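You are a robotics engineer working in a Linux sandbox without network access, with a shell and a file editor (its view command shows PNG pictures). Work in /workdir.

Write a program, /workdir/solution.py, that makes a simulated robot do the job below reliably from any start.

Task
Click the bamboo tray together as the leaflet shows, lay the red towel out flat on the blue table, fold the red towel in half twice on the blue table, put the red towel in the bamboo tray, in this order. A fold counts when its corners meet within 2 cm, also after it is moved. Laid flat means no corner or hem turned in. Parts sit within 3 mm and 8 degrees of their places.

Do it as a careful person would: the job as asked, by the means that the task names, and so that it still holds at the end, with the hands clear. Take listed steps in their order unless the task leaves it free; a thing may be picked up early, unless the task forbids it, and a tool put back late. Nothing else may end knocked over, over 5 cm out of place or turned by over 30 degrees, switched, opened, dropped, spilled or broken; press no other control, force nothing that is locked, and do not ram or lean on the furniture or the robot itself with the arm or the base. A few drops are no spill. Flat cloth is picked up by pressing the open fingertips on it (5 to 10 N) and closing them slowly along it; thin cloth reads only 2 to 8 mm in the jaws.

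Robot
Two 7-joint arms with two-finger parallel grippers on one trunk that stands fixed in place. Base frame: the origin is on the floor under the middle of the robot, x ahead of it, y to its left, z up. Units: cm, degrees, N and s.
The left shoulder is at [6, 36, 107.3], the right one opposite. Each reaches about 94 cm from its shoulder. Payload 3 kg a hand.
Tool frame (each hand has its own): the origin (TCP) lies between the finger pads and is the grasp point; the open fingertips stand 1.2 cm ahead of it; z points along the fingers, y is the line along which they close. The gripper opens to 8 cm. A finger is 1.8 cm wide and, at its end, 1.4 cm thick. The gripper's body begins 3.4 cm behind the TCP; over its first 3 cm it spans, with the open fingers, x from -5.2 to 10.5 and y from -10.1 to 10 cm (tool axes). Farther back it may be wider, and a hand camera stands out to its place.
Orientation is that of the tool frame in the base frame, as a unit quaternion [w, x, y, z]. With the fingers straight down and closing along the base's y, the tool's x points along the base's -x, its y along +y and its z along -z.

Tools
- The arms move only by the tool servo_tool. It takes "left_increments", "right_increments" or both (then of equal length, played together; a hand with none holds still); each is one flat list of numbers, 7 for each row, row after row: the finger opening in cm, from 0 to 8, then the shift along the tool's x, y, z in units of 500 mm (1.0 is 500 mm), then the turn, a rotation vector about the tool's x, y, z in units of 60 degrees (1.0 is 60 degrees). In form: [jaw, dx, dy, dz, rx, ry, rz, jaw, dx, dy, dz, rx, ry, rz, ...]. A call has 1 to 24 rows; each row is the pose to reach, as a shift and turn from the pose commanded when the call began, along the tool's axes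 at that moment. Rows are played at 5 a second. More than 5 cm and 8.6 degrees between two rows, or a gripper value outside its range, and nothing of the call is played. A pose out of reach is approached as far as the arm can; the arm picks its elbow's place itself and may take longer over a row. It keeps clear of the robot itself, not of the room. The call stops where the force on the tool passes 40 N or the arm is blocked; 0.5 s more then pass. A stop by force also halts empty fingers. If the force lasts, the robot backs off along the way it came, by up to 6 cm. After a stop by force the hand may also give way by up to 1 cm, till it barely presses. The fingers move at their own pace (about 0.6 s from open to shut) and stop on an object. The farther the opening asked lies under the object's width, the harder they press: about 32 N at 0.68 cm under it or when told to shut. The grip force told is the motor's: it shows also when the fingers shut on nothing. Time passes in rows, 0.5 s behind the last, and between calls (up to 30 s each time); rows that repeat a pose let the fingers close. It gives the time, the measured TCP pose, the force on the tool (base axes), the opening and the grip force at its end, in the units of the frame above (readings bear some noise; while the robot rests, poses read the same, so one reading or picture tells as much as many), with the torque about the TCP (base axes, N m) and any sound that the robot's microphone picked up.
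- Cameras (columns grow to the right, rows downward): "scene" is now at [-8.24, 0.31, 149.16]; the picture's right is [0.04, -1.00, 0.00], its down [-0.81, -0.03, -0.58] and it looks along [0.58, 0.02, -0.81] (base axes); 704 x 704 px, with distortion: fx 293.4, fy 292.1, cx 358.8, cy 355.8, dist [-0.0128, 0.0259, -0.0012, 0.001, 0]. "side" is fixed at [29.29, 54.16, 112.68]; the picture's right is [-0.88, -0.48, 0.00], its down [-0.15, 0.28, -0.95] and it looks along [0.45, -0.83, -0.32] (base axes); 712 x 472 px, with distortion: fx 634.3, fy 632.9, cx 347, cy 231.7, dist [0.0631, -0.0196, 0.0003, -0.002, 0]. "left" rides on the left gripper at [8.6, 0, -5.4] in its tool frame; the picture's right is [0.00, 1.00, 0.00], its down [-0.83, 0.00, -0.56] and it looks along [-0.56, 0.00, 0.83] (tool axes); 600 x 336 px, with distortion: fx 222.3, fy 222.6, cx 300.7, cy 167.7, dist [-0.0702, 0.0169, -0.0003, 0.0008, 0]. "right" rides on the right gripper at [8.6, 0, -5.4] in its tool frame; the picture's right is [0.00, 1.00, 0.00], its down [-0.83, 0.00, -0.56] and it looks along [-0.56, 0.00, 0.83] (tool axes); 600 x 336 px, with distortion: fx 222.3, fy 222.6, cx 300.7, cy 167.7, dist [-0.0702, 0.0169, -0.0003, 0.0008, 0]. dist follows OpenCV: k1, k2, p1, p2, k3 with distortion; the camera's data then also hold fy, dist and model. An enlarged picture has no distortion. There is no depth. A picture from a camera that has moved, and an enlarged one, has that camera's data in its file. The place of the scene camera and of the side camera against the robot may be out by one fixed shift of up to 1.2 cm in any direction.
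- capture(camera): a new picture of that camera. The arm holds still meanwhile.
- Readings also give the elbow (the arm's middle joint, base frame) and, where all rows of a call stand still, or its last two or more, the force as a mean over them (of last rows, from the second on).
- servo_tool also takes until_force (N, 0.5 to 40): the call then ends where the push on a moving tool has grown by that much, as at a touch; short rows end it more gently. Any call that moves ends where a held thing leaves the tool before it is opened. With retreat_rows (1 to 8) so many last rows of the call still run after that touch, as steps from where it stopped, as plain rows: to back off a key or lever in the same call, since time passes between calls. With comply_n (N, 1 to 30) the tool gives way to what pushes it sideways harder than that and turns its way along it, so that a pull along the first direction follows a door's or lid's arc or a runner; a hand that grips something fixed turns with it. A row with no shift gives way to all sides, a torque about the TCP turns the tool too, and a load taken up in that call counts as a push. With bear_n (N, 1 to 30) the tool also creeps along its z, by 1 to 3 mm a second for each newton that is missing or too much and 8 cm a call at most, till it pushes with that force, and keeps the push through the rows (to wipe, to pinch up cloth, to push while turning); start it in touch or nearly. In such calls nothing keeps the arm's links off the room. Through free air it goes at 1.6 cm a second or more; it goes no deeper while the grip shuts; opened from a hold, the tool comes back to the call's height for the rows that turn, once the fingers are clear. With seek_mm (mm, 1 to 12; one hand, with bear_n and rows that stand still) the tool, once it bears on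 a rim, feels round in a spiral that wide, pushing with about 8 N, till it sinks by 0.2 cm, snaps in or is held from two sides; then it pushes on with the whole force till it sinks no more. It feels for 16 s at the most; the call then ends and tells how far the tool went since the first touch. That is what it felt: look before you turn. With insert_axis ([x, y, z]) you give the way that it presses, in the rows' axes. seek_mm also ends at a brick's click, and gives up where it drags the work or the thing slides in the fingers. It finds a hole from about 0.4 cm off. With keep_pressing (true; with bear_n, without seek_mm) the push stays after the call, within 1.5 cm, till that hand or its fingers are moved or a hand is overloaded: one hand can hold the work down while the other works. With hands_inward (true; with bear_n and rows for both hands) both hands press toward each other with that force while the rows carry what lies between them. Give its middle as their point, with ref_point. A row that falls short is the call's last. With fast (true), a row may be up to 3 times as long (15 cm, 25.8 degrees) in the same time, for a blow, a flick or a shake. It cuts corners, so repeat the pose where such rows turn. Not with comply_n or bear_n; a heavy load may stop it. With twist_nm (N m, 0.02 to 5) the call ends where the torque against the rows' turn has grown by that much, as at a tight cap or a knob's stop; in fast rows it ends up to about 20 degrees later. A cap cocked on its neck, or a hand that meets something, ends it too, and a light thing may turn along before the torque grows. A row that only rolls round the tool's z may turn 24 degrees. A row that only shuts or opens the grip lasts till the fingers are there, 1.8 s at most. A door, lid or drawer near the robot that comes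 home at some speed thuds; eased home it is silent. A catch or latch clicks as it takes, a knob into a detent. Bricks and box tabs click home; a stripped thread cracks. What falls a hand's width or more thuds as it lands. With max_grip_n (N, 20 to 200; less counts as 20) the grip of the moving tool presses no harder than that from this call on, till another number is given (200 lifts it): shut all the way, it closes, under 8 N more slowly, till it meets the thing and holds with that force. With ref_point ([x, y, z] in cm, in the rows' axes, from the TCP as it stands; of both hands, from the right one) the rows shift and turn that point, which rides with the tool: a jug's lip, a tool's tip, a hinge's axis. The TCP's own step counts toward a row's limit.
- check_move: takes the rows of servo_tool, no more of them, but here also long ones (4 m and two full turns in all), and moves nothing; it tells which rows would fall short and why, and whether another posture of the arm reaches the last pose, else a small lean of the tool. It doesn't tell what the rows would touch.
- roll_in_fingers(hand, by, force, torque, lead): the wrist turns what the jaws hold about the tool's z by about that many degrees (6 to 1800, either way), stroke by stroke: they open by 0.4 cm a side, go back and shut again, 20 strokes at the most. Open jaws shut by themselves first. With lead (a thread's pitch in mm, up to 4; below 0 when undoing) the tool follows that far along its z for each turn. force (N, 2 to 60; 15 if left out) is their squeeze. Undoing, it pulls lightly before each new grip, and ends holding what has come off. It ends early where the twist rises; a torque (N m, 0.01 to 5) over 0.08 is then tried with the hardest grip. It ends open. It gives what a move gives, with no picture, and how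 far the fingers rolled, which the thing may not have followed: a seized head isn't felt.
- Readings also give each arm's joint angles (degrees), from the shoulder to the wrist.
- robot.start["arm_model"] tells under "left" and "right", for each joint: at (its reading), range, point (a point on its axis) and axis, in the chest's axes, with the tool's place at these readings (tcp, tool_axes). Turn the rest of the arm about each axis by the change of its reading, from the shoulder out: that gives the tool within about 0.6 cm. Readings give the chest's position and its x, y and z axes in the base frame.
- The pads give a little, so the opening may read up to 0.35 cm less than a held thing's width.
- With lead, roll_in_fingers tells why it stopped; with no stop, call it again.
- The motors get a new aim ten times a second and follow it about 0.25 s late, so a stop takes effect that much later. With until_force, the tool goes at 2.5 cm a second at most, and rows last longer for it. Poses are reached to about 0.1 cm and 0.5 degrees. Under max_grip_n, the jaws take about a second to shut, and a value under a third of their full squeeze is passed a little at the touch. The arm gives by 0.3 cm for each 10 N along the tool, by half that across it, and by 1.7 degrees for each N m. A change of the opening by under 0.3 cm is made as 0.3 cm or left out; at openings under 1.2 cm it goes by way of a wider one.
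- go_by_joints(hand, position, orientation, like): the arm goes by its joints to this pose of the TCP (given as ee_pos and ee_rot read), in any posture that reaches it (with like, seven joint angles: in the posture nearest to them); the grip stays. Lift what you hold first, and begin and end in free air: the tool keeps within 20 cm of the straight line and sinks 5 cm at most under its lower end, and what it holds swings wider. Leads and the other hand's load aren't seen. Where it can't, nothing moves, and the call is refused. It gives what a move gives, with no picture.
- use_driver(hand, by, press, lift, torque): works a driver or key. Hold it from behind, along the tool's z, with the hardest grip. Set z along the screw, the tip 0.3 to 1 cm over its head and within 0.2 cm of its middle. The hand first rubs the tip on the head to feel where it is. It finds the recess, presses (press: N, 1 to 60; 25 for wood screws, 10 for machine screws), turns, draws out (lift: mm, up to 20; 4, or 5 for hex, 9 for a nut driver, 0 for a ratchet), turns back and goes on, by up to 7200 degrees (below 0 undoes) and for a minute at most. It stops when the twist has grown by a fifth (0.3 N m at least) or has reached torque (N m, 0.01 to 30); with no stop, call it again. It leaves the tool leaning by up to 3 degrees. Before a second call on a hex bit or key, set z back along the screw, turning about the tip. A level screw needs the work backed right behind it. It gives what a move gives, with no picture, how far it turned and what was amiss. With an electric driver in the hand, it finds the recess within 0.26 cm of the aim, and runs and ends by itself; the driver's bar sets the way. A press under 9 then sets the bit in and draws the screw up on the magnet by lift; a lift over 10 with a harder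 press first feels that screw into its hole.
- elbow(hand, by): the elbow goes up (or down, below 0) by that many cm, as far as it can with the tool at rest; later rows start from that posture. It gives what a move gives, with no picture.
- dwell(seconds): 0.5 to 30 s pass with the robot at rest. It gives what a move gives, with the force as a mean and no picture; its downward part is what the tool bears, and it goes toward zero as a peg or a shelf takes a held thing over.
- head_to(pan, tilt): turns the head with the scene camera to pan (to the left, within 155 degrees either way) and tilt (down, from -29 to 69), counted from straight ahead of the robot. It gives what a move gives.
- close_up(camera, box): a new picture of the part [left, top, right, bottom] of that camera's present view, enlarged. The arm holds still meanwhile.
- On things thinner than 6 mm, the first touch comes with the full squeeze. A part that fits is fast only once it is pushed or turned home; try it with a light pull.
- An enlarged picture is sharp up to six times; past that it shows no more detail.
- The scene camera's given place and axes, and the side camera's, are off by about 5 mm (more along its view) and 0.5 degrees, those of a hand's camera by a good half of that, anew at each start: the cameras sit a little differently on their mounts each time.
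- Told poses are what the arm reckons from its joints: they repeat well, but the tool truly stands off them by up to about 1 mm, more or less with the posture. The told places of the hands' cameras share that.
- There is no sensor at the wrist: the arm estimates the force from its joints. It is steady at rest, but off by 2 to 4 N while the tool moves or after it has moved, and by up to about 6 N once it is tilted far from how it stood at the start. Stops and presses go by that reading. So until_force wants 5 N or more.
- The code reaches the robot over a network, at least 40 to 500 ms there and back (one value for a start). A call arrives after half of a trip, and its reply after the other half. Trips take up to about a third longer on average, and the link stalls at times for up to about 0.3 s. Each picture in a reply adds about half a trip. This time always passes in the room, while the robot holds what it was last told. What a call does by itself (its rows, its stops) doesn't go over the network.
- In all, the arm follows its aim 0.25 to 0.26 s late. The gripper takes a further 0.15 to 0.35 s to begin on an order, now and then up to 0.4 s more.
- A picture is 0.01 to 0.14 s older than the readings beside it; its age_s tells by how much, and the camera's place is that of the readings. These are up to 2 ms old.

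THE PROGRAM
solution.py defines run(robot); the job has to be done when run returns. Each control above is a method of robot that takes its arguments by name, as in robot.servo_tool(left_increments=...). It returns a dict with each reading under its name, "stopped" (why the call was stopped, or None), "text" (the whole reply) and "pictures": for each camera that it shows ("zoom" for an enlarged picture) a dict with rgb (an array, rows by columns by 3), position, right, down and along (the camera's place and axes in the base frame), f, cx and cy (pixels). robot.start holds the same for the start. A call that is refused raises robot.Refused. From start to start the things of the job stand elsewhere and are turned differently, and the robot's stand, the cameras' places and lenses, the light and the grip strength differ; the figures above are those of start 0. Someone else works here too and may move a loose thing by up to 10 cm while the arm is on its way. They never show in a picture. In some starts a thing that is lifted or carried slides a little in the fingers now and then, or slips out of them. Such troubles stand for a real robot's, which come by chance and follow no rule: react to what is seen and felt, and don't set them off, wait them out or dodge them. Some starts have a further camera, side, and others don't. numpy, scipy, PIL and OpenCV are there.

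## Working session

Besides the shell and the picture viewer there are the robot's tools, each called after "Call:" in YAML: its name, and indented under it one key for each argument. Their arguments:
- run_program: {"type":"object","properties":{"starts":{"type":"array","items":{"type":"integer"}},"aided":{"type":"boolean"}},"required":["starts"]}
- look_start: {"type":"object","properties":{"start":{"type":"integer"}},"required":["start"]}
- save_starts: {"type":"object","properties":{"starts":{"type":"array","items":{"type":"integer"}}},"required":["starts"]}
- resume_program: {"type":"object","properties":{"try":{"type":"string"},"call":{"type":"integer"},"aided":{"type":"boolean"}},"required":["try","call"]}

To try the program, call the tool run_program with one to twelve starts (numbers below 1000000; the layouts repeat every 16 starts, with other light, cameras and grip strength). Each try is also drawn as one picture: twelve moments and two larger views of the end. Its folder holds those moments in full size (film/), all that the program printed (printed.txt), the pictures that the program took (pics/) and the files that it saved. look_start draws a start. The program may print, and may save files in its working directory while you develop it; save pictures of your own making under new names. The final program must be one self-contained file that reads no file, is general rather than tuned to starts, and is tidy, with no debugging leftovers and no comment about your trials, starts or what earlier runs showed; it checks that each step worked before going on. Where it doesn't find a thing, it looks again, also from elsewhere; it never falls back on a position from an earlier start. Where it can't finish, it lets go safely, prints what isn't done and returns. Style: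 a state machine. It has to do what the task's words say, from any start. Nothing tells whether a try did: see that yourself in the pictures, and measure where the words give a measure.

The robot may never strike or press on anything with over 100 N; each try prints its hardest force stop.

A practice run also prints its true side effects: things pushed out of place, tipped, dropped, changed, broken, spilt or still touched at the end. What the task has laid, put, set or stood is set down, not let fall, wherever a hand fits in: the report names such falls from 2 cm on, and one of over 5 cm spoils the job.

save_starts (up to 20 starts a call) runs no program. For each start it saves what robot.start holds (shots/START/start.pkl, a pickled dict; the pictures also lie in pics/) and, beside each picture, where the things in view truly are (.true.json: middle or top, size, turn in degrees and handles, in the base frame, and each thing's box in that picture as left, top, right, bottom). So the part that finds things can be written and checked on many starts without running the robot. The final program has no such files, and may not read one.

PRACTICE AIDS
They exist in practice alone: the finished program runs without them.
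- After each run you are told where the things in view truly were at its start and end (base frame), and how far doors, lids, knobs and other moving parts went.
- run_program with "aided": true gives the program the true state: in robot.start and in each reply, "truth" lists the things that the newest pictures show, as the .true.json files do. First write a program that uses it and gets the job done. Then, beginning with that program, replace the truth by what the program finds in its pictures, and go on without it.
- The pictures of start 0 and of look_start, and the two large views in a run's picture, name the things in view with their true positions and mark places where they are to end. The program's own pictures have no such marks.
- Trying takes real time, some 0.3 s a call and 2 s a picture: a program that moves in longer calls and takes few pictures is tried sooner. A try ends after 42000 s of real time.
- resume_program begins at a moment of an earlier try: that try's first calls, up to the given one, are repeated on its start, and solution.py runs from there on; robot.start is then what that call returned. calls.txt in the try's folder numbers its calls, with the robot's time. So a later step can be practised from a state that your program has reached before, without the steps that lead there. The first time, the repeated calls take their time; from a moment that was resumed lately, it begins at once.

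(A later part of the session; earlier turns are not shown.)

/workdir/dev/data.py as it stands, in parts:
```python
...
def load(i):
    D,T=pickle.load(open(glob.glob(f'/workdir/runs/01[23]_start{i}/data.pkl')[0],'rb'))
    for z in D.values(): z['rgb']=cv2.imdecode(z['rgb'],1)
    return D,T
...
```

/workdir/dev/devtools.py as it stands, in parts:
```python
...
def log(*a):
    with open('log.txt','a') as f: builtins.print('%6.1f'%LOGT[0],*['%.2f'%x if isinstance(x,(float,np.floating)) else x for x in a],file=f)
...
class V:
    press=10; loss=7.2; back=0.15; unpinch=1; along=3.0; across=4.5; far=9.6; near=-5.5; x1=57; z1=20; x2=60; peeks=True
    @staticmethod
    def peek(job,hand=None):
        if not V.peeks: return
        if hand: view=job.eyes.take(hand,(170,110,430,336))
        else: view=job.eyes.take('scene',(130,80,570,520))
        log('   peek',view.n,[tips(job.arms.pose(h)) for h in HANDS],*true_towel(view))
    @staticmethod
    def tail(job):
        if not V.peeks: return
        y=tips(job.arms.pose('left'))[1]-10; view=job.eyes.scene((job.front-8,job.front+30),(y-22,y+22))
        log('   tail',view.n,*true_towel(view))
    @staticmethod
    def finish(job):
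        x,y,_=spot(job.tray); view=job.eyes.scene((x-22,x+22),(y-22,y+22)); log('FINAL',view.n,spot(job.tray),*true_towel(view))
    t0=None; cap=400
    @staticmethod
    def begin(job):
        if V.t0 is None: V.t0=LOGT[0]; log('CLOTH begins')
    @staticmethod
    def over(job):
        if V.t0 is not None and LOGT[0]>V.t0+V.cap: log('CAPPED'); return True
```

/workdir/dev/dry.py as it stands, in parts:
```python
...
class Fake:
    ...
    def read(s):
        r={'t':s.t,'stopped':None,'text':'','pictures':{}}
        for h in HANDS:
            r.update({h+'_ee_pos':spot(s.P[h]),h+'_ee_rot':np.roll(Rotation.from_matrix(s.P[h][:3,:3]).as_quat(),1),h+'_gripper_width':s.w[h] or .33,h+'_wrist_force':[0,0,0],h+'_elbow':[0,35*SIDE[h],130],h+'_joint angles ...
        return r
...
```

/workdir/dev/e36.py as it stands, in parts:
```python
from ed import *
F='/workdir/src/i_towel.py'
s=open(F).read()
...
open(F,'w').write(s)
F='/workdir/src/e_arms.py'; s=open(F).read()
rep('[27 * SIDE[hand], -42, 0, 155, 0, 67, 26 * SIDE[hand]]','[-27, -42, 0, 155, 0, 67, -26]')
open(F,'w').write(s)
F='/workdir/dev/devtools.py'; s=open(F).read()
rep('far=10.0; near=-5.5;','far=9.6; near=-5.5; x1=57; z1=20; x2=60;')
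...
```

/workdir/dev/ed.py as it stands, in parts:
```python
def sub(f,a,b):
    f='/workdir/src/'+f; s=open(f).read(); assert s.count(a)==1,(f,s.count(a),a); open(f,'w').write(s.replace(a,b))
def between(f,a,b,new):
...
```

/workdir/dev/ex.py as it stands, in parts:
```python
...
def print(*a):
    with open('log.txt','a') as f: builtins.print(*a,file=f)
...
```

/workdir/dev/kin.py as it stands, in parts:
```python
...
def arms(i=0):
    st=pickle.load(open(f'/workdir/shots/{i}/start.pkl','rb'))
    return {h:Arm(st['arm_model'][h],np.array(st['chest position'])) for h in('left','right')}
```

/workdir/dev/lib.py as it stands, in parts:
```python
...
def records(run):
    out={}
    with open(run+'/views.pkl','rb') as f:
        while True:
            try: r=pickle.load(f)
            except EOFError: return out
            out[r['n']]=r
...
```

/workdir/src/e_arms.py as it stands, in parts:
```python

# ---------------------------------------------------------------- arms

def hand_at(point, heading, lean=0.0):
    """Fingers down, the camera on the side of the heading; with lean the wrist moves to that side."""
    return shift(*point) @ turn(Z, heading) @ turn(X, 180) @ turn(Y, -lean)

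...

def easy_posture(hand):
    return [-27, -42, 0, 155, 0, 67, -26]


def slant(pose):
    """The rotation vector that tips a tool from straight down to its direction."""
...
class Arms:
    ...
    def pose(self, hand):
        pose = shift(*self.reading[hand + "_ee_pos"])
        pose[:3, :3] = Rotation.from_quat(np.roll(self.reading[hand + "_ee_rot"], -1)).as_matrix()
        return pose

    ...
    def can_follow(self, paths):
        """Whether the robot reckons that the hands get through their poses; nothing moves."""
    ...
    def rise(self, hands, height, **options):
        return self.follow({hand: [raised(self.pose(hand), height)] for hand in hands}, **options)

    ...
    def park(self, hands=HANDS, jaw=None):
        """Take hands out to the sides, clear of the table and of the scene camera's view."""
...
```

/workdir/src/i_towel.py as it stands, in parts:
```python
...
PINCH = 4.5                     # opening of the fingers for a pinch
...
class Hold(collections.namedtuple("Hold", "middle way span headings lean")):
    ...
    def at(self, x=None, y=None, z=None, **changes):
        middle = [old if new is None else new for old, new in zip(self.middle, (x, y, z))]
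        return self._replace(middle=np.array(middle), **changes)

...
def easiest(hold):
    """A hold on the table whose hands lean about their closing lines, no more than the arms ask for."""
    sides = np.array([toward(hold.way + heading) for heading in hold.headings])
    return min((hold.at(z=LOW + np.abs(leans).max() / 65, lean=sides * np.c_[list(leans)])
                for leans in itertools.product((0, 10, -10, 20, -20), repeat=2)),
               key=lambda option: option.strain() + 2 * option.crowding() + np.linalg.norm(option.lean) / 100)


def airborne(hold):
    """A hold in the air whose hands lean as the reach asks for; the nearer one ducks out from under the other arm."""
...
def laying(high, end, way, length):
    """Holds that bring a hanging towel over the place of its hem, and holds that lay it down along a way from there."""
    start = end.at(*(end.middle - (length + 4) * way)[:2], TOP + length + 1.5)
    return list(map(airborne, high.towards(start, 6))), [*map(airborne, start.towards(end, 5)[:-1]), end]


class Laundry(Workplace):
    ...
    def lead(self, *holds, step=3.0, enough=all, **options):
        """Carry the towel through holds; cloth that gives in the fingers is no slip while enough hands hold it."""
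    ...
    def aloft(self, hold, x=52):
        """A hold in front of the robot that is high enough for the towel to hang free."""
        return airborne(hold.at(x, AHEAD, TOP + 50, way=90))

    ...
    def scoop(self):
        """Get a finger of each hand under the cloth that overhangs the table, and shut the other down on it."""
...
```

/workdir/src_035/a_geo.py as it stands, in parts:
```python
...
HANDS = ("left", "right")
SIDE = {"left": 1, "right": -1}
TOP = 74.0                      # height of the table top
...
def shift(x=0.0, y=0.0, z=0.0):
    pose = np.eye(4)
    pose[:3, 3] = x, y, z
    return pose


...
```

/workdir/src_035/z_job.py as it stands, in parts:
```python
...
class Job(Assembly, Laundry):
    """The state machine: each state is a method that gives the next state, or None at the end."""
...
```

```bash
cd /workdir/dev; python3 - <<'E'
from ed import *
sub('e_arms.py','''def easy_posture(hand):
    return [-27, -42, 0, 155, 0, 67, -26]


''','')
sub('e_arms.py','''# ---------------------------------------------------------------- arms
''','''# ---------------------------------------------------------------- arms

EASY_POSTURE = [-27, -42, 0, 155, 0, 67, -26]       # of a parked arm

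''')
import re
for f in ('e_arms.py','i_towel.py'):
    p='/workdir/src/'+f; s=open(p).read().replace('easy_posture(hand)','EASY_POSTURE'); open(p,'w').write(s)
p='/workdir/dev/devtools.py'; s=open(p).read().replace('far=9.6; near=-5.5;','far=10.0; near=-5.3;'); open(p,'w').write(s)
p='/workdir/dev/dry.py'; s=open(p).read().replace("np.array([27,-42,0,155,0,67,26])*[SIDE[h],1,1,1,1,1,SIDE[h]]","np.array([-27,-42,0,155,0,67,-26])"); open(p,'w').write(s)
E
python3 dry.py q 2>&1 | cut -c1-260 | grep -v "^==" | head -30
cat > p1.py <<'E'
def run(robot):
    job=Job(robot); arms=job.arms; V.peeks=False
    tb=[t for t in robot.start['truth'] if t['name']=='blue table'][0]; log(tb)
E
python3 - <<'E'
import json
print([t for t in json.load(open('/workdir/shots/0/pics/'+[f for f in __import__('os').listdir('/workdir/shots/0/pics') if f.endswith('scene.true.json')][0])) if 'table' in str(t.get('name',''))] if 1 else 0)
E
grep -n "def front" -A4 ../src/g_place.py
```

```text
##### 45.3 -15 flat A
   BODY fold left 0.3 [80.45  1.71 76.06]
   BODY fold left 0.3 [80.45 -0.29 76.06]
   BODY fold left 0.3 [80.45 -0.29 76.06]
102 {('drag', 'right'): (np.float64(0.9), array([ 85., -11.,  75.]), -13), ('judge_towel', 'right'): (np.float64(0.3), array([ 83., -11.,  96.]), -18), ('fold', 'right'): (np.float64(0.8), array([ 50.,  34., 102.]), -58), ('fold', 'left'): (np.float64(1.1), ar
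##### 30.3 -5 heap A
   BODY fold left 0.3 [65.45 -9.24 76.06]
   BODY fold left 0.3 [ 65.45 -11.24  76.06]
   BODY fold left 0.3 [ 65.45 -11.24  76.06]
192 {('lay_out', 'left'): (np.float64(2.0), array([28., 17., 79.]), 50), ('lay_out', 'right'): (np.float64(0.6), array([ 28., -13.,  79.]), 45), ('fold_again', 'left'): (np.float64(0.7), array([28., 11., 87.]), 42)}
##### 40.3 5 heap A
   BODY fold left 0.3 [75.45 -1.94 76.06]
   BODY fold left 0.3 [75.45 -3.94 76.06]
   BODY fold left 0.3 [75.45 -3.94 76.06]
194 {('lay_out', 'left'): (np.float64(1.5), array([ 75., -11.,  76.]), 146), ('lay_out', 'right'): (np.float64(0.6), array([ 44.,  43., 124.]), -64), ('judge_towel', 'left'): (np.float64(1.4), array([ 75., -11.,  96.]), 146), ('fold', 'left'): (np.float64(0.3)
##### 35.3 0 heap A
   BODY fold left 0.3 [70.45 -5.59 76.06]
   BODY fold left 0.3 [70.45 -7.59 76.06]
   BODY fold left 0.3 [70.45 -7.59 76.06]
194 {('lay_out', 'left'): (np.float64(1.1), array([33., 17., 79.]), 55), ('lay_out', 'right'): (np.float64(0.5), array([ 39.,  43., 124.]), -67), ('fold_again', 'left'): (np.float64(1.5), array([33., 15., 87.]), 52)}
##### 40.3 -15 long B
   BODY fold left 0.3 [75.45 -1.94 76.06]
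   BODY fold left 0.3 [75.45 -3.94 76.06]
   BODY fold left 0.3 [75.45 -3.94 76.06]
178 {('lay_out', 'left'): (np.float64(1.8), array([38., 25., 79.]), 70), ('lay_out', 'right'): (np.float64(0.8), array([ 38., -21.,  79.]), 64), ('fold', 'left'): (np.float64(0.3), array([75., -7., 78.]), -32), ('fold_again', 'left'): (np.float64(1.5), array([
##### 45.3 -5 heap A
   BODY fold left 0.3 [80.45  1.71 76.06]
   BODY fold left 0.3 [80.45 -0.29 76.06]
   BODY fold left 0.3 [80.45 -0.29 76.06]
195 {('lay_out', 'left'): (np.float64(4.2), array([ 80., -11.,  76.]), 147), ('lay_out', 'right'): (np.float64(0.8), array([ 49.,  43., 123.]), -62), ('judge_towel', 'left'): (np.float64(3.9), array([ 80., -11.,  96.]), 147), ('smooth', 'right'): (np.float64(1
26:    def front(self):
27-        return self.table[0, 3]
28-
29-    def bare(self, points, margin):
30-        """Which points lie on the table, in front of the leaflet or beside it."""Traceback (most recent call last):
  File "<stdin>", line 2, in <module>
AttributeError: 'str' object has no attribute 'get'
```

```bash
cd /workdir/dev; python3 - <<'E'
from lib import *
R=records('/workdir/runs/035_start324'); print([t for t in R[1]['truth'] if 'table' in t['name']])
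E
sed -n 1,141p ../src/g_place.py
```

```text
[{'name': 'blue table', 'top': [71.5, 0.0, 74.0], 'size': [128.0, 70.0], 'yaw': -90.0}]


# ---------------------------------------------------------------- the workplace

# The leaflet's steps: the part and where it sits in the tray's frame.
SITES = [("board", shift(15.4, 0, FLOOR) @ turn(Z, 90)),
         ("block", shift(-15.4, 0, FLOOR) @ turn(Z, 90)),
         ("rail", shift(0, 11.7, RIM)),
         ("rail", shift(0, -11.7, RIM))]
SURE = 1.0                      # score of a thing that is seen well
HALF_TURN = turn(Z, 180)


class Workplace:
    """What is known of the table and the things on it, and the states that find them."""

    def __init__(self, robot):
        self.arms = Arms(robot)
        self.eyes = Eyes(robot, self.arms)
        self.table = self.leaflet = self.tray = None
        self.seated = []            # indices of the sites that are done
        self.loose = []             # (kind, pose) of the parts on the table, the next one first
        self.held = None            # pose of the held part in the frame of the right tool

    @property
    def front(self):
        return self.table[0, 3]

    def bare(self, points, margin):
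        """Which points lie on the table, in front of the leaflet or beside it."""
        local = carry(inverse(self.leaflet), points)
        return on_table(self.table, points, margin) & ((local[..., 0] < -margin) | (np.abs(local[..., 1]) > 23 + margin))

    def seated_parts(self):
        return [(SHAPES[SITES[k][0]], self.tray @ SITES[k][1]) for k in self.seated]

    def surroundings(self, loose):
        return [(BEHIND_LEAFLET, self.leaflet)] + [(SHAPES[kind], pose) for kind, pose in loose]

    def obstacles(self):
        """All that a hand must keep clear of, but for the next part."""
        return self.surroundings(self.loose[1:]) + [(TRAY_WALLS, self.tray)] + self.seated_parts()

    def own_hand(self):
        return Shape(fingers(self.arms.width("right")), pitch=2), self.arms.pose("right")

    def look_round(self):
        """Find the table, the leaflet and the tray with the scene camera."""
        self.arms.park(jaw=8.0)
        for pan, tilt in ((0, 42), (-12, 46), (8, 38)):
            self.eyes.aim_head(pan, tilt)
            view = self.eyes.scene((26, 118), (-84, 74))
            self.table, table_score = find_table(view)
            self.leaflet, _ = find_leaflet(view, self.table)
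            self.tray, tray_score = find_tray(view, self.table)
            log("table", table_score, spot(self.table), "tray", tray_score)  #DEV
            if table_score > 0.5 and tray_score > SURE:
                return self.calibrate
        raise Trouble("the table and the tray are not in sight")

    def tray_in(self, view, hidden_by=()):
        """The tray's pose in a view, near its last one or as far off as someone may have moved it."""
        found = [search(view, TRAY, [self.tray @ turn(Z, yaw) for yaw in np.linspace(-1.5 * reach, 1.5 * reach, count)],
                        cells((-reach, reach + 0.1), (-reach, reach + 0.1), step), view.colour("tray"), step, 1, hidden_by)
                 for reach, count, step in ((2, 5, 0.25), (12, 13, 0.6))]
        pose, score = max(found, key=lambda item: item[1])
        log("  tray in view", view.n, score, difference(self.tray, pose)[[0, 1, 5]], versus(view, "tray", pose))  #DEV
        if score < SURE:
            raise Trouble("the tray is not where it was")
        return pose

    def follow_tray(self):
        """Check with the scene camera whether the tray still stands where it did."""
        x, y, _ = spot(self.tray)
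        pose = self.tray_in(self.eyes.scene((x - 30, x + 30), (y - 30, y + 30)), self.seated_parts())
        if np.any(apart(pose, self.tray) > [0.8, 2]):
            self.tray = pose

    def calibrate(self):
        """Learn the mounting errors of the right hand's camera and the scene camera from the tray."""
        views, middle = [], np.minimum(spot(self.tray), [66, 99, 99])
        for distance, heading, lean, aside in ((40, 180, -10, (0, 4)), (28, 100, -15, (0, 0)),
                                               (28, 260, 10, (0, 0)), (20, 320, 0, (-8, 0))):
            self.arms.travel({"right": looking_at(middle + [*aside, RIM], distance, heading, lean)})
            views.append((self.eyes.hand("right"), [self.own_hand()]))
        self.tray = self.tray_in(*views[0])
        numbers, shares = fit(lambda n: [(view, view.told @ motion(n[:6]), TRAY, slid(self.tray, n[6:]), hidden)
                                         for view, hidden in views],
                              np.array([0.3, 0.3, 0.5, 0.35, 0.35, 0.35, 1, 1, 2]), (16, 10, 6, 4, 2.5, 1.5))
        log("calibrated", numbers[:6], np.array(shares), versus(views[0][0], "tray", slid(self.tray, numbers[6:])))  #DEV
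        if min(shares) < 0.5:
            return self.look_round
        self.eyes.error["right"], self.tray = numbers[:6], slid(self.tray, numbers[6:])
        self.arms.park(["right"])
        view = self.eyes.scene((26, 118), (-84, 74))
        numbers, shares = fit(lambda n: [(view, view.told @ motion(n[:6]), shape, pose, ()) for shape, pose in
                                         ((TRAY, self.tray), (TABLE, slid(self.table, n[6:])))],
                              np.array([0.9, 0.9, 0.9, 0.5, 0.5, 0.5, 2, 2, 0.2]), (9, 6, 4, 2.5, 1.5))
        log("scene", numbers[:6], np.array(shares), spot(slid(self.table, numbers[6:])))  #DEV
        if shares[0] < 0.5:
            return self.look_round
        self.eyes.error["scene"], self.table = numbers[:6], slid(self.table, numbers[6:])
        view.camera = view.told @ motion(numbers[:6])
        self.leaflet, _ = find_leaflet(view, self.table)
        self.calibrated = True
        return self.carry_on

    def way_is_clear(self, goal):
        way = np.r_[spot(goal)[:2] - spot(self.tray)[:2], wrap(bearing(goal[:3, 0]) - bearing(self.tray[:3, 0]))]
        others = self.surroundings(self.loose)
        least = min(1.5, gap(TRAY, self.tray, others) - 0.1)
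        return all(gap(TRAY, slid(self.tray, way * share), others) > least for share in np.linspace(0.1, 1, 10))

    def slide_tray(self, goal):
        """Take the tray by a side (its rail, once that is on) and slide it to a pose."""
        arms = self.arms
        grips = [shift(*spot(SITES[k][1])) @ hand_at((0, 0, 3.0 if k in self.seated else -0.2), heading)
                 for k in (2, 3) for heading in (0, 180)]
        swing = wrap(bearing(goal[:3, 0]) - bearing(self.tray[:3, 0]))
        others = self.surroundings(self.loose)

        def cost(grip):
            wound = abs(winding("right", goal @ grip) - winding("right", self.tray @ grip) - swing) > 120
            return 9 * wound + sum(strain("right", tray @ grip) + max(0, 1 - gap(hand_shape(4), tray @ grip, others))
                                   for tray in (self.tray, goal))

        grip = min(grips, key=cost)
        arms.travel({"right": raised(self.tray @ grip, 14)}, jaw=4.5)
        self.tray = self.tray_in(self.eyes.hand("right"), [self.own_hand(), *self.seated_parts()])
        arms.move("right", raised(self.tray @ grip, 3))
        if not arms.move("right", self.tray @ grip, step=1.5, until_force=10):
            raise Trouble("the hand does not get down to the tray")
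        arms.grip(["right"], 0)
        if abs(arms.width("right") - 1.4) > 0.35:
            raise Trouble("the tray is not in the fingers")
        way = np.r_[spot(goal)[:2] - spot(self.tray)[:2], wrap(bearing(goal[:3, 0]) - bearing(self.tray[:3, 0]))]
        arms.move("right", *(slid(self.tray, way * share) @ grip for share in np.linspace(0.1, 1, 10)), step=2)
        self.tray = slid(self.tray, way)
        arms.grip(["right"], 4.5)
        arms.rise(["right"], 14)
        self.tray = self.tray_in(self.eyes.hand("right"), [self.own_hand(), *self.seated_parts()])
```

```bash
cd /workdir/dev; cat > p1.py <<'E'
def run(robot):
    import time; t0=time.time()
    job=Job(robot); arms=job.arms; V.peeks=False
    tb=[t for t in robot.start['truth'] if t['name']=='blue table'][0]; front=tb['top'][0]-36.2
    job.table=shift(front,tb['top'][1],TOP); arms.width=lambda h:0.2
    job.front_edge=lambda: np.array([[front-1.9,20,TOP],[front-1.9,-15.4,TOP]])
    J=lambda: [np.round(arms.reading[h+"_joint angles"]).astype(int).tolist() for h in HANDS]
    log('front',front)
    for x1,z1,x2,right in ((57,20,60,1),(48,20,52,1),(55,16,58,0)):
      try:
        log('=== variant',x1,z1,x2,right)
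        arms.park(jaw=PINCH); hold=job.scoop(); log('scooped',*J())
        job.lead(hold.at(x1,z=TOP+z1,lean=-15*X),job.aloft(hold,x2)); high=job.aloft(hold,x2); log('aloft',*J())
        across=high.at(front+19.3,z=TOP+1.2,way=0)
        manners=[(easiest(across.at(y=y)),-Y) for y in (-7.5,-6,-4)]+[(airborne(across.at(y=y)),Y) for y in (33,30.5)]
        oks=[]
        for end,way in manners:
            there,down=laying(high,end,way,47.4); beyond=end.at(*(end.middle+3.5*way))
            oks.append(arms.can_follow({hand:[h.pose(hand) for h in [*there,*down,beyond]] for hand in HANDS}))
        log('checks',oks)
        end,way=manners[0 if right else 3]; there,down=laying(high,end,way,47.4); beyond=end.at(*(end.middle+3.5*way))
        job.lead(*there,rest=5); log('there',*J())
        job.lead(*down[:4],step=2.5); log('down',*J())
        log('rest',arms.can_follow({hand:[h.pose(hand) for h in [down[-1],beyond]] for hand in HANDS}))
      except Exception as e: log('FAILED',repr(e),*J())
      try: arms.rise(HANDS,8); arms.park(jaw=PINCH); log('parked',*J())
      except Exception as e: log('FAILED park',repr(e),*J())
    log('END real',time.time()-t0)
E
python3 build.py p1.py
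```

```text
(no output)
```

Call:
run_program:
  starts: [326,329,330,335,324,327,320,321]
  aided: true

```text
start 326: the program ran to its end; ended at 104 s after 54 calls; force stops 0; side effects: none; picture: runs/036_start326/film.png
truly, at the start (base frame, cm): bamboo tray middle [71.5, -47.8, 75.7], turned 87.0 degrees; back board middle [75.6, -14.5, 76.6], turned -64.0 degrees; name block middle [59.4, -23.1, 76.1], turned -168.0 degrees; black side rail middle [68.0, 1.6, 74.8], turned -95.0 degrees; black side rail middle [59.7, -13.1, 74.8], turned 65.0 degrees; red towel middle [64.0, 15.1, 75.9], its own corners [[54.6, 25.2, 76.2], [56.1, 5.4, 74.1], [75.0, 7.8, 74.5], [75.1, 21.8, 74.1]], 23% lying open; blue table top [76.5, -5.0, 74.0], turned -90.0 degrees; bamboo tray top [71.5, -47.8, 74.6], turned 87.0 degrees; leaflet middle [92.9, 1.9, 87.3], turned -83.0 degrees
truly, at the end (base frame, cm): bamboo tray middle [71.5, -47.8, 75.7], turned 87.0 degrees; back board middle [75.6, -14.5, 76.6], turned -64.0 degrees; name block middle [59.4, -23.1, 76.1], turned -168.0 degrees; black side rail middle [68.0, 1.6, 74.8], turned -95.0 degrees; black side rail middle [59.7, -13.1, 74.8], turned 65.0 degrees; red towel middle [64.0, 15.1, 75.9], its own corners [[54.6, 25.2, 76.2], [56.1, 5.4, 74.1], [75.0, 7.8, 74.5], [75.1, 21.8, 74.1]], 23% lying open; blue table top [76.5, -5.0, 74.0], turned -90.0 degrees; bamboo tray top [71.5, -47.8, 74.6], turned 87.0 degrees

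start 329: the program ran to its end; ended at 117 s after 55 calls; force stops 0; side effects: none; picture: runs/036_start329/film.png
truly, at the start (base frame, cm): bamboo tray middle [68.0, -25.5, 75.7], turned -89.0 degrees; back board middle [76.1, 1.5, 76.6], turned -78.0 degrees; name block middle [71.4, -9.1, 76.1], turned -176.0 degrees; black side rail middle [64.1, 10.3, 74.8], turned 99.0 degrees; black side rail middle [51.6, -5.8, 75.7], turned -83.0 degrees; red towel middle [64.0, 25.1, 75.9], its own corners [[54.6, 35.2, 76.2], [56.1, 15.4, 74.1], [75.0, 17.7, 74.5], [75.1, 31.8, 74.1]], 23% lying open; blue table top [76.5, 5.0, 74.0], turned -90.0 degrees; bamboo tray top [68.0, -25.5, 74.6], turned -89.0 degrees; leaflet middle [91.2, 11.2, 87.3], turned -93.0 degrees
truly, at the end (base frame, cm): bamboo tray middle [68.0, -25.5, 75.7], turned -89.0 degrees; back board middle [76.1, 1.5, 76.6], turned -78.0 degrees; name block middle [71.4, -9.1, 76.1], turned -176.0 degrees; black side rail middle [64.1, 10.3, 74.8], turned 99.0 degrees; black side rail middle [51.6, -5.8, 75.7], turned -83.0 degrees; red towel middle [64.0, 25.1, 75.9], its own corners [[54.6, 35.2, 76.2], [56.1, 15.4, 74.1], [75.0, 17.7, 74.5], [75.1, 31.8, 74.1]], 23% lying open; blue table top [76.5, 5.0, 74.0], turned -90.0 degrees; bamboo tray top [68.0, -25.5, 74.6], turned -89.0 degrees

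start 330: the program ran to its end; ended at 117 s after 55 calls; force stops 0; side effects: none; picture: runs/036_start330/film.png
truly, at the start (base frame, cm): bamboo tray middle [61.8, -47.8, 75.7], turned 172.0 degrees; back board middle [72.8, -8.7, 76.6], turned -81.0 degrees; name block middle [80.6, -15.3, 76.1], turned 27.0 degrees; black side rail middle [53.4, -20.7, 74.8], turned -115.0 degrees; black side rail middle [58.3, -5.4, 74.8], turned 95.0 degrees; red towel middle [64.0, 10.1, 75.9], its own corners [[54.6, 20.2, 76.2], [56.1, 0.4, 74.1], [75.0, 2.7, 74.5], [75.1, 16.8, 74.1]], 23% lying open; blue table top [76.5, -10.0, 74.0], turned -90.0 degrees; bamboo tray top [61.8, -47.8, 74.6], turned 172.0 degrees
truly, at the end (base frame, cm): bamboo tray middle [61.8, -47.8, 75.7], turned 172.0 degrees; back board middle [72.8, -8.7, 76.6], turned -81.0 degrees; name block middle [80.6, -15.3, 76.1], turned 27.0 degrees; black side rail middle [53.4, -20.7, 74.8], turned -115.0 degrees; black side rail middle [58.3, -5.4, 74.8], turned 95.0 degrees; red towel middle [64.0, 10.1, 75.9], its own corners [[54.6, 20.2, 76.2], [56.1, 0.4, 74.1], [75.0, 2.7, 74.5], [75.1, 16.8, 74.1]], 23% lying open; blue table top [76.5, -10.0, 74.0], turned -90.0 degrees; bamboo tray top [61.8, -47.8, 74.6], turned 172.0 degrees

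start 335: the program ran to its end; ended at 135 s after 57 calls; force stops 0; side effects: none; picture: runs/036_start335/film.png
truly, at the start (base frame, cm): bamboo tray middle [67.3, -50.4, 75.7], turned -105.0 degrees; back board middle [76.5, -15.4, 76.6], turned -115.0 degrees; name block middle [62.4, -28.2, 76.1], turned 123.0 degrees; black side rail middle [52.8, -10.1, 74.8], turned 79.0 degrees; black side rail middle [48.9, -25.7, 74.8], turned 131.0 degrees; red towel middle [64.0, 5.1, 75.9], its own corners [[54.6, 15.2, 76.2], [56.1, -4.6, 74.1], [75.0, -2.3, 74.5], [75.1, 11.8, 74.1]], 23% lying open; blue table top [76.5, -15.0, 74.0], turned -90.0 degrees; bamboo tray top [67.3, -50.4, 74.6], turned -105.0 degrees
truly, at the end (base frame, cm): bamboo tray middle [67.3, -50.4, 75.7], turned -105.0 degrees; back board middle [76.5, -15.4, 76.6], turned -115.0 degrees; name block middle [62.4, -28.2, 76.1], turned 123.0 degrees; black side rail middle [52.8, -10.1, 74.8], turned 79.0 degrees; black side rail middle [48.9, -25.7, 74.8], turned 131.0 degrees; red towel middle [64.0, 5.1, 75.9], its own corners [[54.6, 15.2, 76.2], [56.1, -4.6, 74.1], [75.0, -2.3, 74.5], [75.1, 11.8, 74.1]], 23% lying open; blue table top [76.5, -15.0, 74.0], turned -90.0 degrees; bamboo tray top [67.3, -50.4, 74.6], turned -105.0 degrees

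start 324: the program ran to its end; ended at 133 s after 59 calls; force stops 0; side effects: none; picture: runs/036_start324/film.png
truly, at the start (base frame, cm): bamboo tray middle [60.2, -40.1, 75.7], turned 30.0 degrees; back board middle [67.3, -5.2, 76.6], turned -83.0 degrees; name block middle [72.2, -3.0, 76.1], turned -103.0 degrees; black side rail middle [46.3, -0.1, 74.8], turned -93.0 degrees; black side rail middle [57.2, -9.5, 74.8], turned 180.0 degrees; red towel middle [59.0, 20.1, 75.9], its own corners [[49.6, 30.2, 76.2], [51.1, 10.4, 74.1], [70.0, 12.7, 74.5], [70.1, 26.8, 74.1]], 23% lying open; blue table top [71.5, 0.0, 74.0], turned -90.0 degrees; bamboo tray top [60.2, -40.1, 74.6], turned 30.0 degrees
truly, at the end (base frame, cm): bamboo tray middle [60.2, -40.1, 75.7], turned 30.0 degrees; back board middle [67.3, -5.2, 76.6], turned -83.0 degrees; name block middle [72.2, -3.0, 76.1], turned -103.0 degrees; black side rail middle [46.3, -0.1, 74.8], turned -93.0 degrees; black side rail middle [57.2, -9.5, 74.8], turned 180.0 degrees; red towel middle [59.0, 20.1, 75.9], its own corners [[49.6, 30.2, 76.2], [51.1, 10.4, 74.1], [70.0, 12.7, 74.5], [70.1, 26.8, 74.1]], 23% lying open; blue table top [71.5, 0.0, 74.0], turned -90.0 degrees; bamboo tray top [60.2, -40.1, 74.6], turned 30.0 degrees

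start 327: the program ran to its end; ended at 126 s after 59 calls; force stops 0; side effects: none; picture: runs/036_start327/film.png
truly, at the start (base frame, cm): bamboo tray middle [56.5, -39.9, 75.7], turned 6.0 degrees; back board middle [71.9, -5.4, 76.6], turned -70.0 degrees; name block middle [62.8, -3.0, 76.1], turned 10.0 degrees; black side rail middle [57.9, -12.3, 74.8], turned -43.0 degrees; black side rail middle [48.9, 0.1, 74.8], turned -88.0 degrees; red towel middle [59.0, 15.1, 75.9], its own corners [[49.6, 25.2, 76.2], [51.1, 5.4, 74.1], [70.0, 7.7, 74.5], [70.1, 21.8, 74.1]], 23% lying open; blue table top [71.5, -5.0, 74.0], turned -90.0 degrees; bamboo tray top [56.5, -39.9, 74.6], turned 6.0 degrees
truly, at the end (base frame, cm): bamboo tray middle [56.5, -39.9, 75.7], turned 6.0 degrees; back board middle [71.9, -5.4, 76.6], turned -70.0 degrees; name block middle [62.8, -3.0, 76.1], turned 10.0 degrees; black side rail middle [57.9, -12.3, 74.8], turned -43.0 degrees; black side rail middle [48.9, 0.1, 74.8], turned -88.0 degrees; red towel middle [59.0, 15.1, 75.9], its own corners [[49.6, 25.2, 76.2], [51.1, 5.4, 74.1], [70.0, 7.7, 74.5], [70.1, 21.8, 74.1]], 23% lying open; blue table top [71.5, -5.0, 74.0], turned -90.0 degrees; bamboo tray top [56.5, -39.9, 74.6], turned 6.0 degrees

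start 320: the program ran to its end; ended at 140 s after 58 calls; force stops 0; side effects: none; picture: runs/036_start320/film.png
truly, at the start (base frame, cm): bamboo tray middle [73.0, -53.0, 75.7], turned -104.0 degrees; back board middle [76.8, -27.6, 76.6], turned -92.0 degrees; name block middle [67.9, -29.5, 76.1], turned -69.0 degrees; black side rail middle [76.1, -12.9, 74.8], turned -117.0 degrees; black side rail middle [51.1, -20.6, 74.8], turned -170.0 degrees; red towel middle [68.8, 11.5, 74.1], its own corners [[49.5, -12.9, 74.1], [84.3, -14.3, 76.0], [87.9, 34.9, 74.1], [52.5, 37.0, 74.1]], 100% lying open; blue table top [81.5, -15.0, 74.0], turned -90.0 degrees; bamboo tray top [73.0, -53.0, 74.6], turned -104.0 degrees
truly, at the end (base frame, cm): bamboo tray middle [73.0, -53.0, 75.7], turned -104.0 degrees; back board middle [76.8, -27.6, 76.6], turned -92.0 degrees; name block middle [67.9, -29.5, 76.1], turned -69.0 degrees; black side rail middle [76.1, -12.9, 74.8], turned -117.0 degrees; black side rail middle [51.7, -20.8, 74.8], turned -177.0 degrees; red towel middle [68.8, 11.5, 74.1], its own corners [[49.5, -12.9, 74.1], [84.3, -14.3, 76.0], [87.9, 34.9, 74.1], [52.5, 37.0, 74.1]], 100% lying open; blue table top [81.5, -15.0, 74.0], turned -90.0 degrees; bamboo tray top [73.0, -53.0, 74.6], turned -104.0 degrees

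start 321: the program ran to its end; ended at 126 s after 56 calls; force stops 0; side effects: none; picture: runs/036_start321/film.png
truly, at the start (base frame, cm): bamboo tray middle [58.2, -40.5, 75.7], turned 73.0 degrees; back board middle [66.3, -9.3, 76.7], turned -92.0 degrees; name block middle [56.6, -13.0, 76.1], turned -89.0 degrees; black side rail middle [74.2, -6.9, 74.8], turned 10.0 degrees; black side rail middle [40.4, -14.1, 75.7], turned -119.0 degrees; red towel middle [53.7, 18.4, 74.1], its own corners [[31.8, -3.6, 74.1], [66.9, -8.9, 74.1], [75.3, 39.5, 74.1], [40.2, 45.7, 74.1]], 100% lying open; blue table top [66.5, -5.0, 74.0], turned -90.0 degrees; bamboo tray top [58.2, -40.5, 74.6], turned 73.0 degrees; leaflet middle [90.4, -10.6, 87.3], turned -88.0 degrees
truly, at the end (base frame, cm): bamboo tray middle [58.2, -40.5, 75.7], turned 73.0 degrees; back board middle [66.3, -9.3, 76.7], turned -92.0 degrees; name block middle [56.6, -13.0, 76.1], turned -89.0 degrees; black side rail middle [74.2, -6.9, 74.8], turned 10.0 degrees; black side rail middle [40.6, -14.0, 75.7], turned -121.0 degrees; red towel middle [53.7, 18.4, 74.1], its own corners [[31.8, -3.6, 74.1], [66.9, -8.9, 74.1], [75.3, 39.5, 74.1], [40.2, 45.7, 74.1]], 100% lying open; blue table top [66.5, -5.0, 74.0], turned -90.0 degrees; bamboo tray top [58.2, -40.5, 74.6], turned 73.0 degrees
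```

```bash
cd /workdir; for s in 326 329 330 335 324 327 320 321; do echo "=== $s"; grep -v "joints \[\]\|clamped\|check \|^right hand would\|low elbow" runs/036_start$s/log.txt | cut -c1-230; done
```

```text
=== 326
   0.0 front 40.30
   0.0 === variant 57 20 60 1
  16.8 scooped [24, 12, 9, 158, -138, 38, 78] [20, 14, 19, 154, -128, 39, 72]
  21.4 aloft [12, 3, 7, 88, 0, 89, -71] [3, 6, 22, 85, -3, 90, -66]
  21.4 checks [False, True, False, True, True]
  27.1      ! {} ['right hand out of reach, approached as far as the arm can: row 21 (row 21: the arm would meet the other arm; s'] [('left', array([0.77, 3.66])), ('right', array([3.66, 4.78]))] [('left', [74.36, 43.1, 124.08], [
  27.1 FAILED Trouble('the hands do not get through with the towel') [7, 9, -14, 90, 3, 58, -184] [52, 31, 14, 74, -11, 20, 64]
  28.0      ! {} ['right hand out of reach, approached as far as the arm can: row 1 (row 1: the arm would meet the other arm; sho'] [('left', array([4.  , 0.16])), ('right', array([7.68, 0.  ]))] [('left', [74.3, 43.14, 128.08], [
  32.2 parked [-22, -42, -4, 155, -3, 67, -23] [-9, -43, -15, 155, -11, 68, -16]
  32.2 === variant 48 20 52 1
  47.7 scooped [18, 12, 15, 158, -138, 38, 76] [28, 14, 10, 154, -129, 37, 74]
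  52.1 aloft [33, -11, -10, 104, -2, 87, -67] [33, -8, -5, 101, -1, 87, -62]
  52.1 checks [True, True, True, True, True]
  58.2 there [5, 9, -13, 90, 2, 57, -188] [68, 39, -5, 61, 5, 25, 62]
  63.6 down [25, 46, 0, 87, -1, 31, -154] [26, 20, 26, 141, 45, -7, 3]
  63.6 rest True
  67.9 parked [-14, -43, -11, 156, -8, 67, -18] [0, -46, -23, 155, -17, 70, -10]
  67.9 === variant 55 16 58 0
  83.0 scooped [20, 12, 13, 158, -137, 38, 77] [40, 14, 0, 153, -129, 36, 76]
  87.5 aloft [3, -1, 16, 93, 0, 88, -71] [16, 2, 8, 90, 0, 88, -66]
  87.5 checks [False, False, True, True, True]
  92.9 there [24, 38, 16, 71, -40, 3, -111] [7, -54, 22, 161, 40, 14, -3]
  98.3 down [-11, 46, 27, 88, -24, 52, -156] [37, 37, 21, 109, 13, 16, 39]
  98.3 rest True
 103.7 parked [-27, -42, 1, 156, 1, 67, -26] [-15, -44, -10, 156, -7, 68, -19]
 103.7 END real 235.95
=== 329
   0.0 front 40.30
   0.0 === variant 57 20 60 1
  18.6 scooped [25, 12, 9, 158, -137, 37, 77] [20, 14, 19, 154, -128, 39, 72]
  23.3 aloft [12, 2, 6, 89, 0, 89, -72] [3, 6, 22, 85, -2, 89, -66]
  23.3 checks [False, False, False, True, True]
  30.3      ! {} ['right hand out of reach, approached as far as the arm can: row 22 (row 22: the arm would meet the other arm; s'] [('right', array([2.58, 3.56]))] [('left', [74.47, 43.92, 123.98], [-14, 9, 8, 90, -2, 57, -185]),
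  30.3 FAILED Trouble('the hands do not get through with the towel') [-14, 9, 8, 90, -2, 57, -185] [54, 34, 14, 71, -11, 22, 66]
  31.3      ! {} ['right hand out of reach, approached as far as the arm can: row 1 (row 1: the arm would meet the other arm; sho'] [('left', array([4.05, 0.16])), ('right', array([7.67, 0.1 ]))] [('left', [74.49, 43.87, 127.93], 
  36.9 parked [-26, -42, 0, 155, 0, 67, -26] [-9, -44, -16, 156, -11, 68, -15]
  36.9 === variant 48 20 52 1
  53.4 scooped [20, 12, 12, 158, -138, 38, 77] [27, 14, 12, 154, -129, 38, 74]
  58.0 aloft [35, -12, -12, 105, -2, 87, -67] [31, -7, -4, 100, 0, 88, -63]
  58.0 checks [True, True, True, True, True]
  65.6 there [9, 10, -17, 89, 4, 57, -189] [67, 39, -4, 62, 4, 24, 62]
  71.9 down [27, 46, -2, 88, 3, 31, -156] [27, 20, 24, 141, 41, -7, 7]
  71.9 rest True
  76.8 parked [-10, -44, -14, 156, -11, 68, -16] [0, -46, -22, 155, -17, 69, -10]
  76.8 === variant 55 16 58 0
  93.8 scooped [12, 12, 20, 158, -137, 39, 75] [40, 14, 0, 153, -129, 35, 76]
  98.6 aloft [-3, -1, 22, 93, 0, 88, -71] [16, 2, 8, 89, 0, 88, -66]
  98.6 checks [True, True, True, True, True]
 105.2 there [22, 39, 18, 70, -44, 4, -108] [8, -54, 22, 161, 39, 14, -2]
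 110.7 down [-12, 46, 29, 88, -26, 52, -155] [38, 37, 19, 109, 14, 16, 39]
 110.7 rest True
 117.0 parked [-26, -42, 0, 155, 0, 67, -26] [-14, -42, -11, 155, -7, 66, -20]
 117.0 END real 249.55
=== 330
   0.0 front 40.30
   0.0 === variant 57 20 60 1
  17.7 scooped [15, 12, 17, 158, -137, 39, 75] [20, 14, 19, 154, -128, 40, 72]
  22.4 aloft [4, 3, 15, 89, 0, 89, -71] [3, 6, 22, 84, -2, 90, -66]
  22.4 checks [True, False, True, True, True]
  29.1      ! {} ['right hand out of reach, approached as far as the arm can: row 22 (row 22: the arm would meet the other arm; s'] [('right', array([1.02, 1.4 ]))] [('left', [74.44, 43.91, 124.08], [3, 9, -11, 90, 2, 57, -188]), 
  29.1 there [3, 9, -11, 90, 2, 57, -188] [56, 37, 12, 64, -12, 24, 69]
  34.5 down [27, 46, -2, 87, 2, 31, -156] [22, 20, 24, 144, 8, -8, 34]
  34.5 rest True
  40.5 parked [-11, -43, -13, 156, -10, 67, -17] [-25, -42, -1, 156, 0, 67, -26]
  40.5 === variant 48 20 52 1
  56.1 scooped [23, 12, 10, 158, -138, 38, 77] [5, 16, 33, 154, -129, 42, 68]
  60.6 aloft [36, -11, -13, 104, -2, 87, -67] [10, -8, 16, 101, 2, 87, -65]
  60.6 checks [False, False, False, True, True]
  68.8      ! {} ['right hand out of reach, approached as far as the arm can: row 21 (row 21: the arm would meet the other arm; s'] [('left', array([0.79, 4.11])), ('right', array([4.62, 5.88]))] [('left', [73.99, 43.27, 124.12], 
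  68.8 FAILED Trouble('the hands do not get through with the towel') [122, -76, -59, 84, -92, 103, -148] [51, 29, 15, 78, -7, 20, 60]
  77.2 parked [-26, -42, 0, 155, 0, 67, -26] [-2, -45, -21, 156, -16, 68, -12]
  77.2 === variant 55 16 58 0
  93.5 scooped [25, 12, 8, 157, -137, 37, 77] [38, 14, 2, 153, -129, 36, 75]
  98.2 aloft [8, -2, 11, 94, 0, 88, -72] [15, 2, 10, 89, -1, 89, -66]
  98.2 checks [True, False, True, True, True]
 104.1 there [27, 38, 12, 71, -34, 2, -115] [7, -54, 23, 161, 42, 15, -4]
 110.3 down [-8, 44, 23, 89, -21, 51, -158] [37, 37, 21, 109, 13, 16, 39]
 110.3 rest True
 117.0 parked [-26, -42, 0, 156, 0, 67, -26] [-15, -43, -10, 156, -7, 67, -20]
 117.0 END real 268.55
=== 335
   0.0 front 40.30
   0.0 === variant 57 20 60 1
  17.9 scooped [32, 11, 2, 157, -138, 36, 78] [19, 14, 20, 154, -129, 39, 72]
  22.7 aloft [18, 2, 0, 89, 0, 89, -72] [2, 6, 22, 85, -2, 89, -66]
  22.7 checks [False, False, True, True, True]
  31.2      ! {} ['right hand out of reach, approached as far as the arm can: row 21 (row 21: the arm would meet the other arm; s'] [('left', array([0.75, 3.58])), ('right', array([3.24, 4.17]))] [('left', [74.4, 43.1, 124.02], [-
  31.2 FAILED Trouble('the hands do not get through with the towel') [-67, 54, 101, 85, -66, 82, -152] [52, 32, 15, 72, -12, 22, 65]
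  43.1 parked [-26, -42, 0, 156, 0, 67, -26] [-5, -44, -19, 155, -14, 68, -14]
  43.1 === variant 48 20 52 1
  59.1 scooped [24, 11, 9, 158, -138, 37, 78] [33, 14, 7, 153, -129, 37, 74]
  63.5 aloft [38, -12, -14, 105, -3, 87, -66] [36, -8, -9, 101, -1, 87, -62]
  63.5 checks [False, False, False, True, True]
  72.8 there [122, -76, -60, 84, -93, 102, -152] [69, 39, -7, 61, 8, 25, 60]
  79.0 down [157, -86, -99, 82, -94, 69, -120] [30, 20, 23, 140, 49, -6, 0]
  79.0 rest False
  93.4 parked [-26, -42, 0, 155, 0, 67, -26] [3, -46, -25, 155, -19, 70, -9]
  93.4 === variant 55 16 58 0
 110.7 scooped [20, 12, 13, 158, -138, 38, 76] [44, 14, -4, 153, -129, 35, 76]
 115.4 aloft [4, -2, 15, 94, 0, 88, -71] [20, 2, 4, 89, 0, 89, -66]
 115.4 checks [False, False, False, True, True]
 121.6 there [25, 38, 15, 71, -39, 3, -112] [10, -54, 20, 162, 35, 13, 0]
 127.8 down [-11, 45, 27, 88, -24, 52, -156] [40, 37, 17, 108, 18, 17, 36]
 127.8 rest True
 134.6 parked [-26, -42, 0, 156, 0, 67, -26] [-12, -43, -13, 156, -9, 67, -17]
 134.6 END real 298.84
=== 324
   0.0 front 35.30
   0.0 === variant 57 20 60 1
  19.3 scooped [29, 8, 11, 164, -134, 40, 81] [19, 12, 27, 160, -124, 43, 74]
  24.1 aloft [14, 3, 5, 89, 0, 88, -71] [1, 6, 24, 84, -3, 90, -65]
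  24.1 checks [True, True, True, True, True]
  32.0 there [-16, 8, 10, 87, -2, 73, -186] [52, 36, 22, 65, -6, 30, 68]
  38.2 down [14, 44, 16, 89, -16, 45, -144] [7, 18, 42, 146, 20, 2, 26]
  38.2 rest True
  44.4 parked [-29, -42, 3, 155, 2, 67, -28] [-26, -42, 0, 156, 0, 67, -26]
  44.4 === variant 48 20 52 1
  63.0 scooped [30, 8, 10, 164, -133, 40, 80] [19, 12, 26, 160, -124, 43, 74]
  67.6 aloft [41, -12, -17, 105, -4, 87, -65] [26, -8, 0, 102, 0, 86, -64]
  67.6 checks [True, True, True, True, True]
  75.6 there [-34, 9, 30, 87, -5, 73, -184] [60, 36, 9, 64, 6, 30, 62]
  82.0 down [3, 48, 31, 88, -29, 49, -136] [23, 15, 29, 144, 46, 5, 5]
  82.0 rest True
  88.2 parked [-26, -42, 0, 155, 0, 67, -26] [-14, -43, -11, 156, -8, 67, -19]
  88.2 === variant 55 16 58 0
 105.8 scooped [29, 8, 10, 164, -134, 40, 81] [20, 11, 26, 160, -124, 42, 74]
 110.8 aloft [10, -1, 9, 93, 0, 88, -71] [-3, 2, 28, 89, -1, 89, -65]
 110.8 checks [True, True, True, True, True]
 117.2 there [22, 29, 22, 81, -26, 14, -123] [-8, -70, 29, 158, 51, 46, -8]
 123.6 down [-6, 35, 19, 103, -15, 44, -158] [-75, -46, 130, 109, 83, 41, 4]
 123.6 rest True
 132.4 parked [-26, -42, 1, 155, 0, 67, -26] [-26, -42, 0, 156, 0, 67, -26]
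 132.4 END real 284.63
=== 327
   0.0 front 35.30
   0.0 === variant 57 20 60 1
  19.3 scooped [29, 8, 11, 164, -133, 40, 80] [20, 12, 26, 160, -124, 42, 74]
  24.2 aloft [14, 2, 4, 89, 0, 88, -71] [2, 6, 23, 85, -2, 89, -65]
  24.2 checks [True, True, True, True, True]
  31.2 there [-14, 8, 8, 87, -1, 73, -187] [53, 37, 21, 64, -5, 30, 68]
  36.8 down [15, 44, 15, 88, -15, 46, -145] [5, 18, 43, 146, 20, 2, 25]
  36.8 rest True
  42.5 parked [-26, -43, 0, 156, 0, 67, -26] [-26, -42, 1, 156, 0, 67, -26]
  42.5 === variant 48 20 52 1
  60.0 scooped [30, 8, 10, 164, -133, 40, 80] [18, 12, 27, 160, -124, 43, 74]
  64.5 aloft [41, -12, -17, 105, -4, 87, -66] [26, -8, 1, 101, 0, 87, -64]
  64.5 checks [True, True, True, True, True]
  72.3 there [-34, 8, 29, 88, -4, 72, -184] [60, 36, 10, 64, 6, 30, 62]
  77.8 down [3, 48, 30, 87, -29, 49, -137] [24, 16, 29, 143, 44, 6, 6]
  77.8 rest True
  83.9 parked [-26, -42, 0, 156, 0, 67, -26] [-14, -43, -11, 156, -8, 67, -19]
  83.9 === variant 55 16 58 0
 100.2 scooped [29, 8, 11, 164, -133, 40, 80] [20, 12, 26, 160, -125, 42, 75]
 105.1 aloft [9, -1, 10, 93, 0, 88, -71] [-3, 3, 28, 89, -2, 89, -65]
 105.1 checks [True, True, True, True, True]
 111.3 there [22, 29, 22, 80, -26, 15, -123] [-8, -70, 29, 158, 51, 46, -8]
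 117.7 down [-7, 36, 20, 103, -17, 44, -158] [-74, -47, 129, 109, 84, 41, 4]
 117.7 rest True
 126.0 parked [-26, -42, 0, 155, 0, 67, -26] [-26, -42, 0, 155, 0, 67, -26]
 126.0 END real 277.18
=== 320
   0.0 front 45.30
   0.0 === variant 57 20 60 1
  19.4 scooped [18, 15, 10, 150, -141, 34, 74] [0, 20, 33, 148, -131, 41, 64]
  23.9 aloft [8, 3, 11, 88, -1, 89, -71] [-16, 8, 43, 84, -6, 90, -63]
  23.9 checks [False, False, False, True, True]
  32.7      ! {} ['right hand out of reach, approached as far as the arm can: row 20 (row 20: the arm would meet the other arm; s'] [('left', array([1.59, 8.05])), ('right', array([6.4 , 8.47]))] [('left', [78.66, 42.4, 124.11], [
  32.7 FAILED Trouble('the hands do not get through with the towel') [-65, 44, 88, 85, -59, 63, -149] [46, 31, 16, 76, -29, 15, 71]
  44.5 parked [-26, -42, 0, 155, 0, 67, -26] [-12, -44, -13, 156, -9, 67, -18]
  44.5 === variant 48 20 52 1
  62.1 scooped [5, 17, 22, 151, -139, 37, 70] [0, 20, 32, 148, -131, 40, 64]
  66.6 aloft [22, -11, -1, 104, 0, 87, -69] [5, -8, 20, 101, 3, 87, -65]
  66.6 checks [False, False, False, True, True]
  75.7      ! {} ['right hand out of reach, approached as far as the arm can: row 22 (row 22: the arm would meet the other arm; s'] [('right', array([2.35, 3.2 ]))] [('left', [79.42, 43.85, 123.84], [121, -72, -68, 82, -93, 85, -1
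  75.7 there [121, -72, -68, 82, -93, 85, -153] [57, 38, 5, 64, -17, 18, 69]
  82.0 down [158, -86, -103, 77, -100, 55, -119] [43, 24, 1, 141, 7, -18, 37]
  82.0 rest False
  95.8 parked [-26, -42, 0, 156, 0, 67, -26] [12, -50, -32, 154, -26, 73, -3]
  95.8 === variant 55 16 58 0
 114.2 scooped [18, 16, 10, 150, -140, 35, 74] [-1, 21, 33, 148, -132, 41, 64]
 118.8 aloft [0, -1, 19, 93, 1, 88, -71] [-23, 4, 49, 89, -3, 89, -64]
 118.8 checks [False, False, False, True, True]
 125.4 there [24, 50, 20, 52, -36, 11, -123] [-20, -53, 42, 150, 78, 26, -32]
 131.7 down [-10, 48, 25, 87, -28, 39, -154] [-79, -58, 125, 99, 88, 39, 1]
 131.7 rest True
 139.9 parked [-26, -42, 0, 156, 0, 67, -26] [-26, -42, 0, 156, 0, 67, -26]
 139.9 END real 327.18
=== 321
   0.0 front 30.30
   0.0 === variant 57 20 60 1
  18.5 scooped [34, 4, 9, 168, -128, 31, 78] [29, 7, 19, 163, -118, 33, 73]
  23.6 aloft [18, 2, 0, 89, 0, 88, -72] [11, 6, 13, 84, -1, 90, -66]
  23.6 checks [True, True, True, True, True]
  31.4 there [-50, 10, 47, 84, -8, 89, -183] [53, 34, 23, 68, 9, 34, 62]
  36.9 down [-4, 46, 39, 96, -35, 52, -130] [12, 14, 43, 149, 44, 5, 10]
  36.9 rest True
  43.1 parked [-26, -42, 0, 155, 0, 67, -26] [-24, -42, -1, 155, 0, 67, -26]
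  43.1 === variant 48 20 52 1
  63.4 scooped [32, 4, 10, 167, -127, 31, 77] [29, 7, 20, 163, -118, 33, 73]
  67.9 aloft [43, -13, -19, 105, -4, 87, -65] [29, -8, -2, 101, -1, 87, -63]
  67.9 checks [True, True, True, True, True]
  75.9 there [107, -34, -89, 82, -35, 97, -166] [61, 32, 12, 68, 19, 35, 57]
  82.2 down [162, -59, -120, 94, -57, 63, -121] [32, 12, 26, 147, 56, 8, 1]
  82.2 rest False
  86.7 parked [23, -56, -41, 153, -34, 78, 5] [-11, -44, -14, 156, -10, 67, -17]
  86.7 === variant 55 16 58 0
 102.6 scooped [33, 4, 10, 167, -127, 31, 77] [29, 7, 19, 163, -118, 32, 72]
 107.8 aloft [12, -2, 7, 94, 0, 88, -71] [6, 2, 18, 90, 0, 88, -66]
 107.8 checks [True, True, True, True, True]
 113.9 there [28, 22, 18, 85, -12, 27, -130] [-2, -75, 22, 158, 40, 58, 2]
 120.2 down [3, 27, 10, 115, -7, 38, -163] [45, 30, 20, 121, 16, 8, 45]
 120.2 rest True
 125.5 parked [-31, -43, 5, 155, 4, 67, -29] [-9, -43, -15, 155, -11, 68, -16]
 125.5 END real 275.79
```

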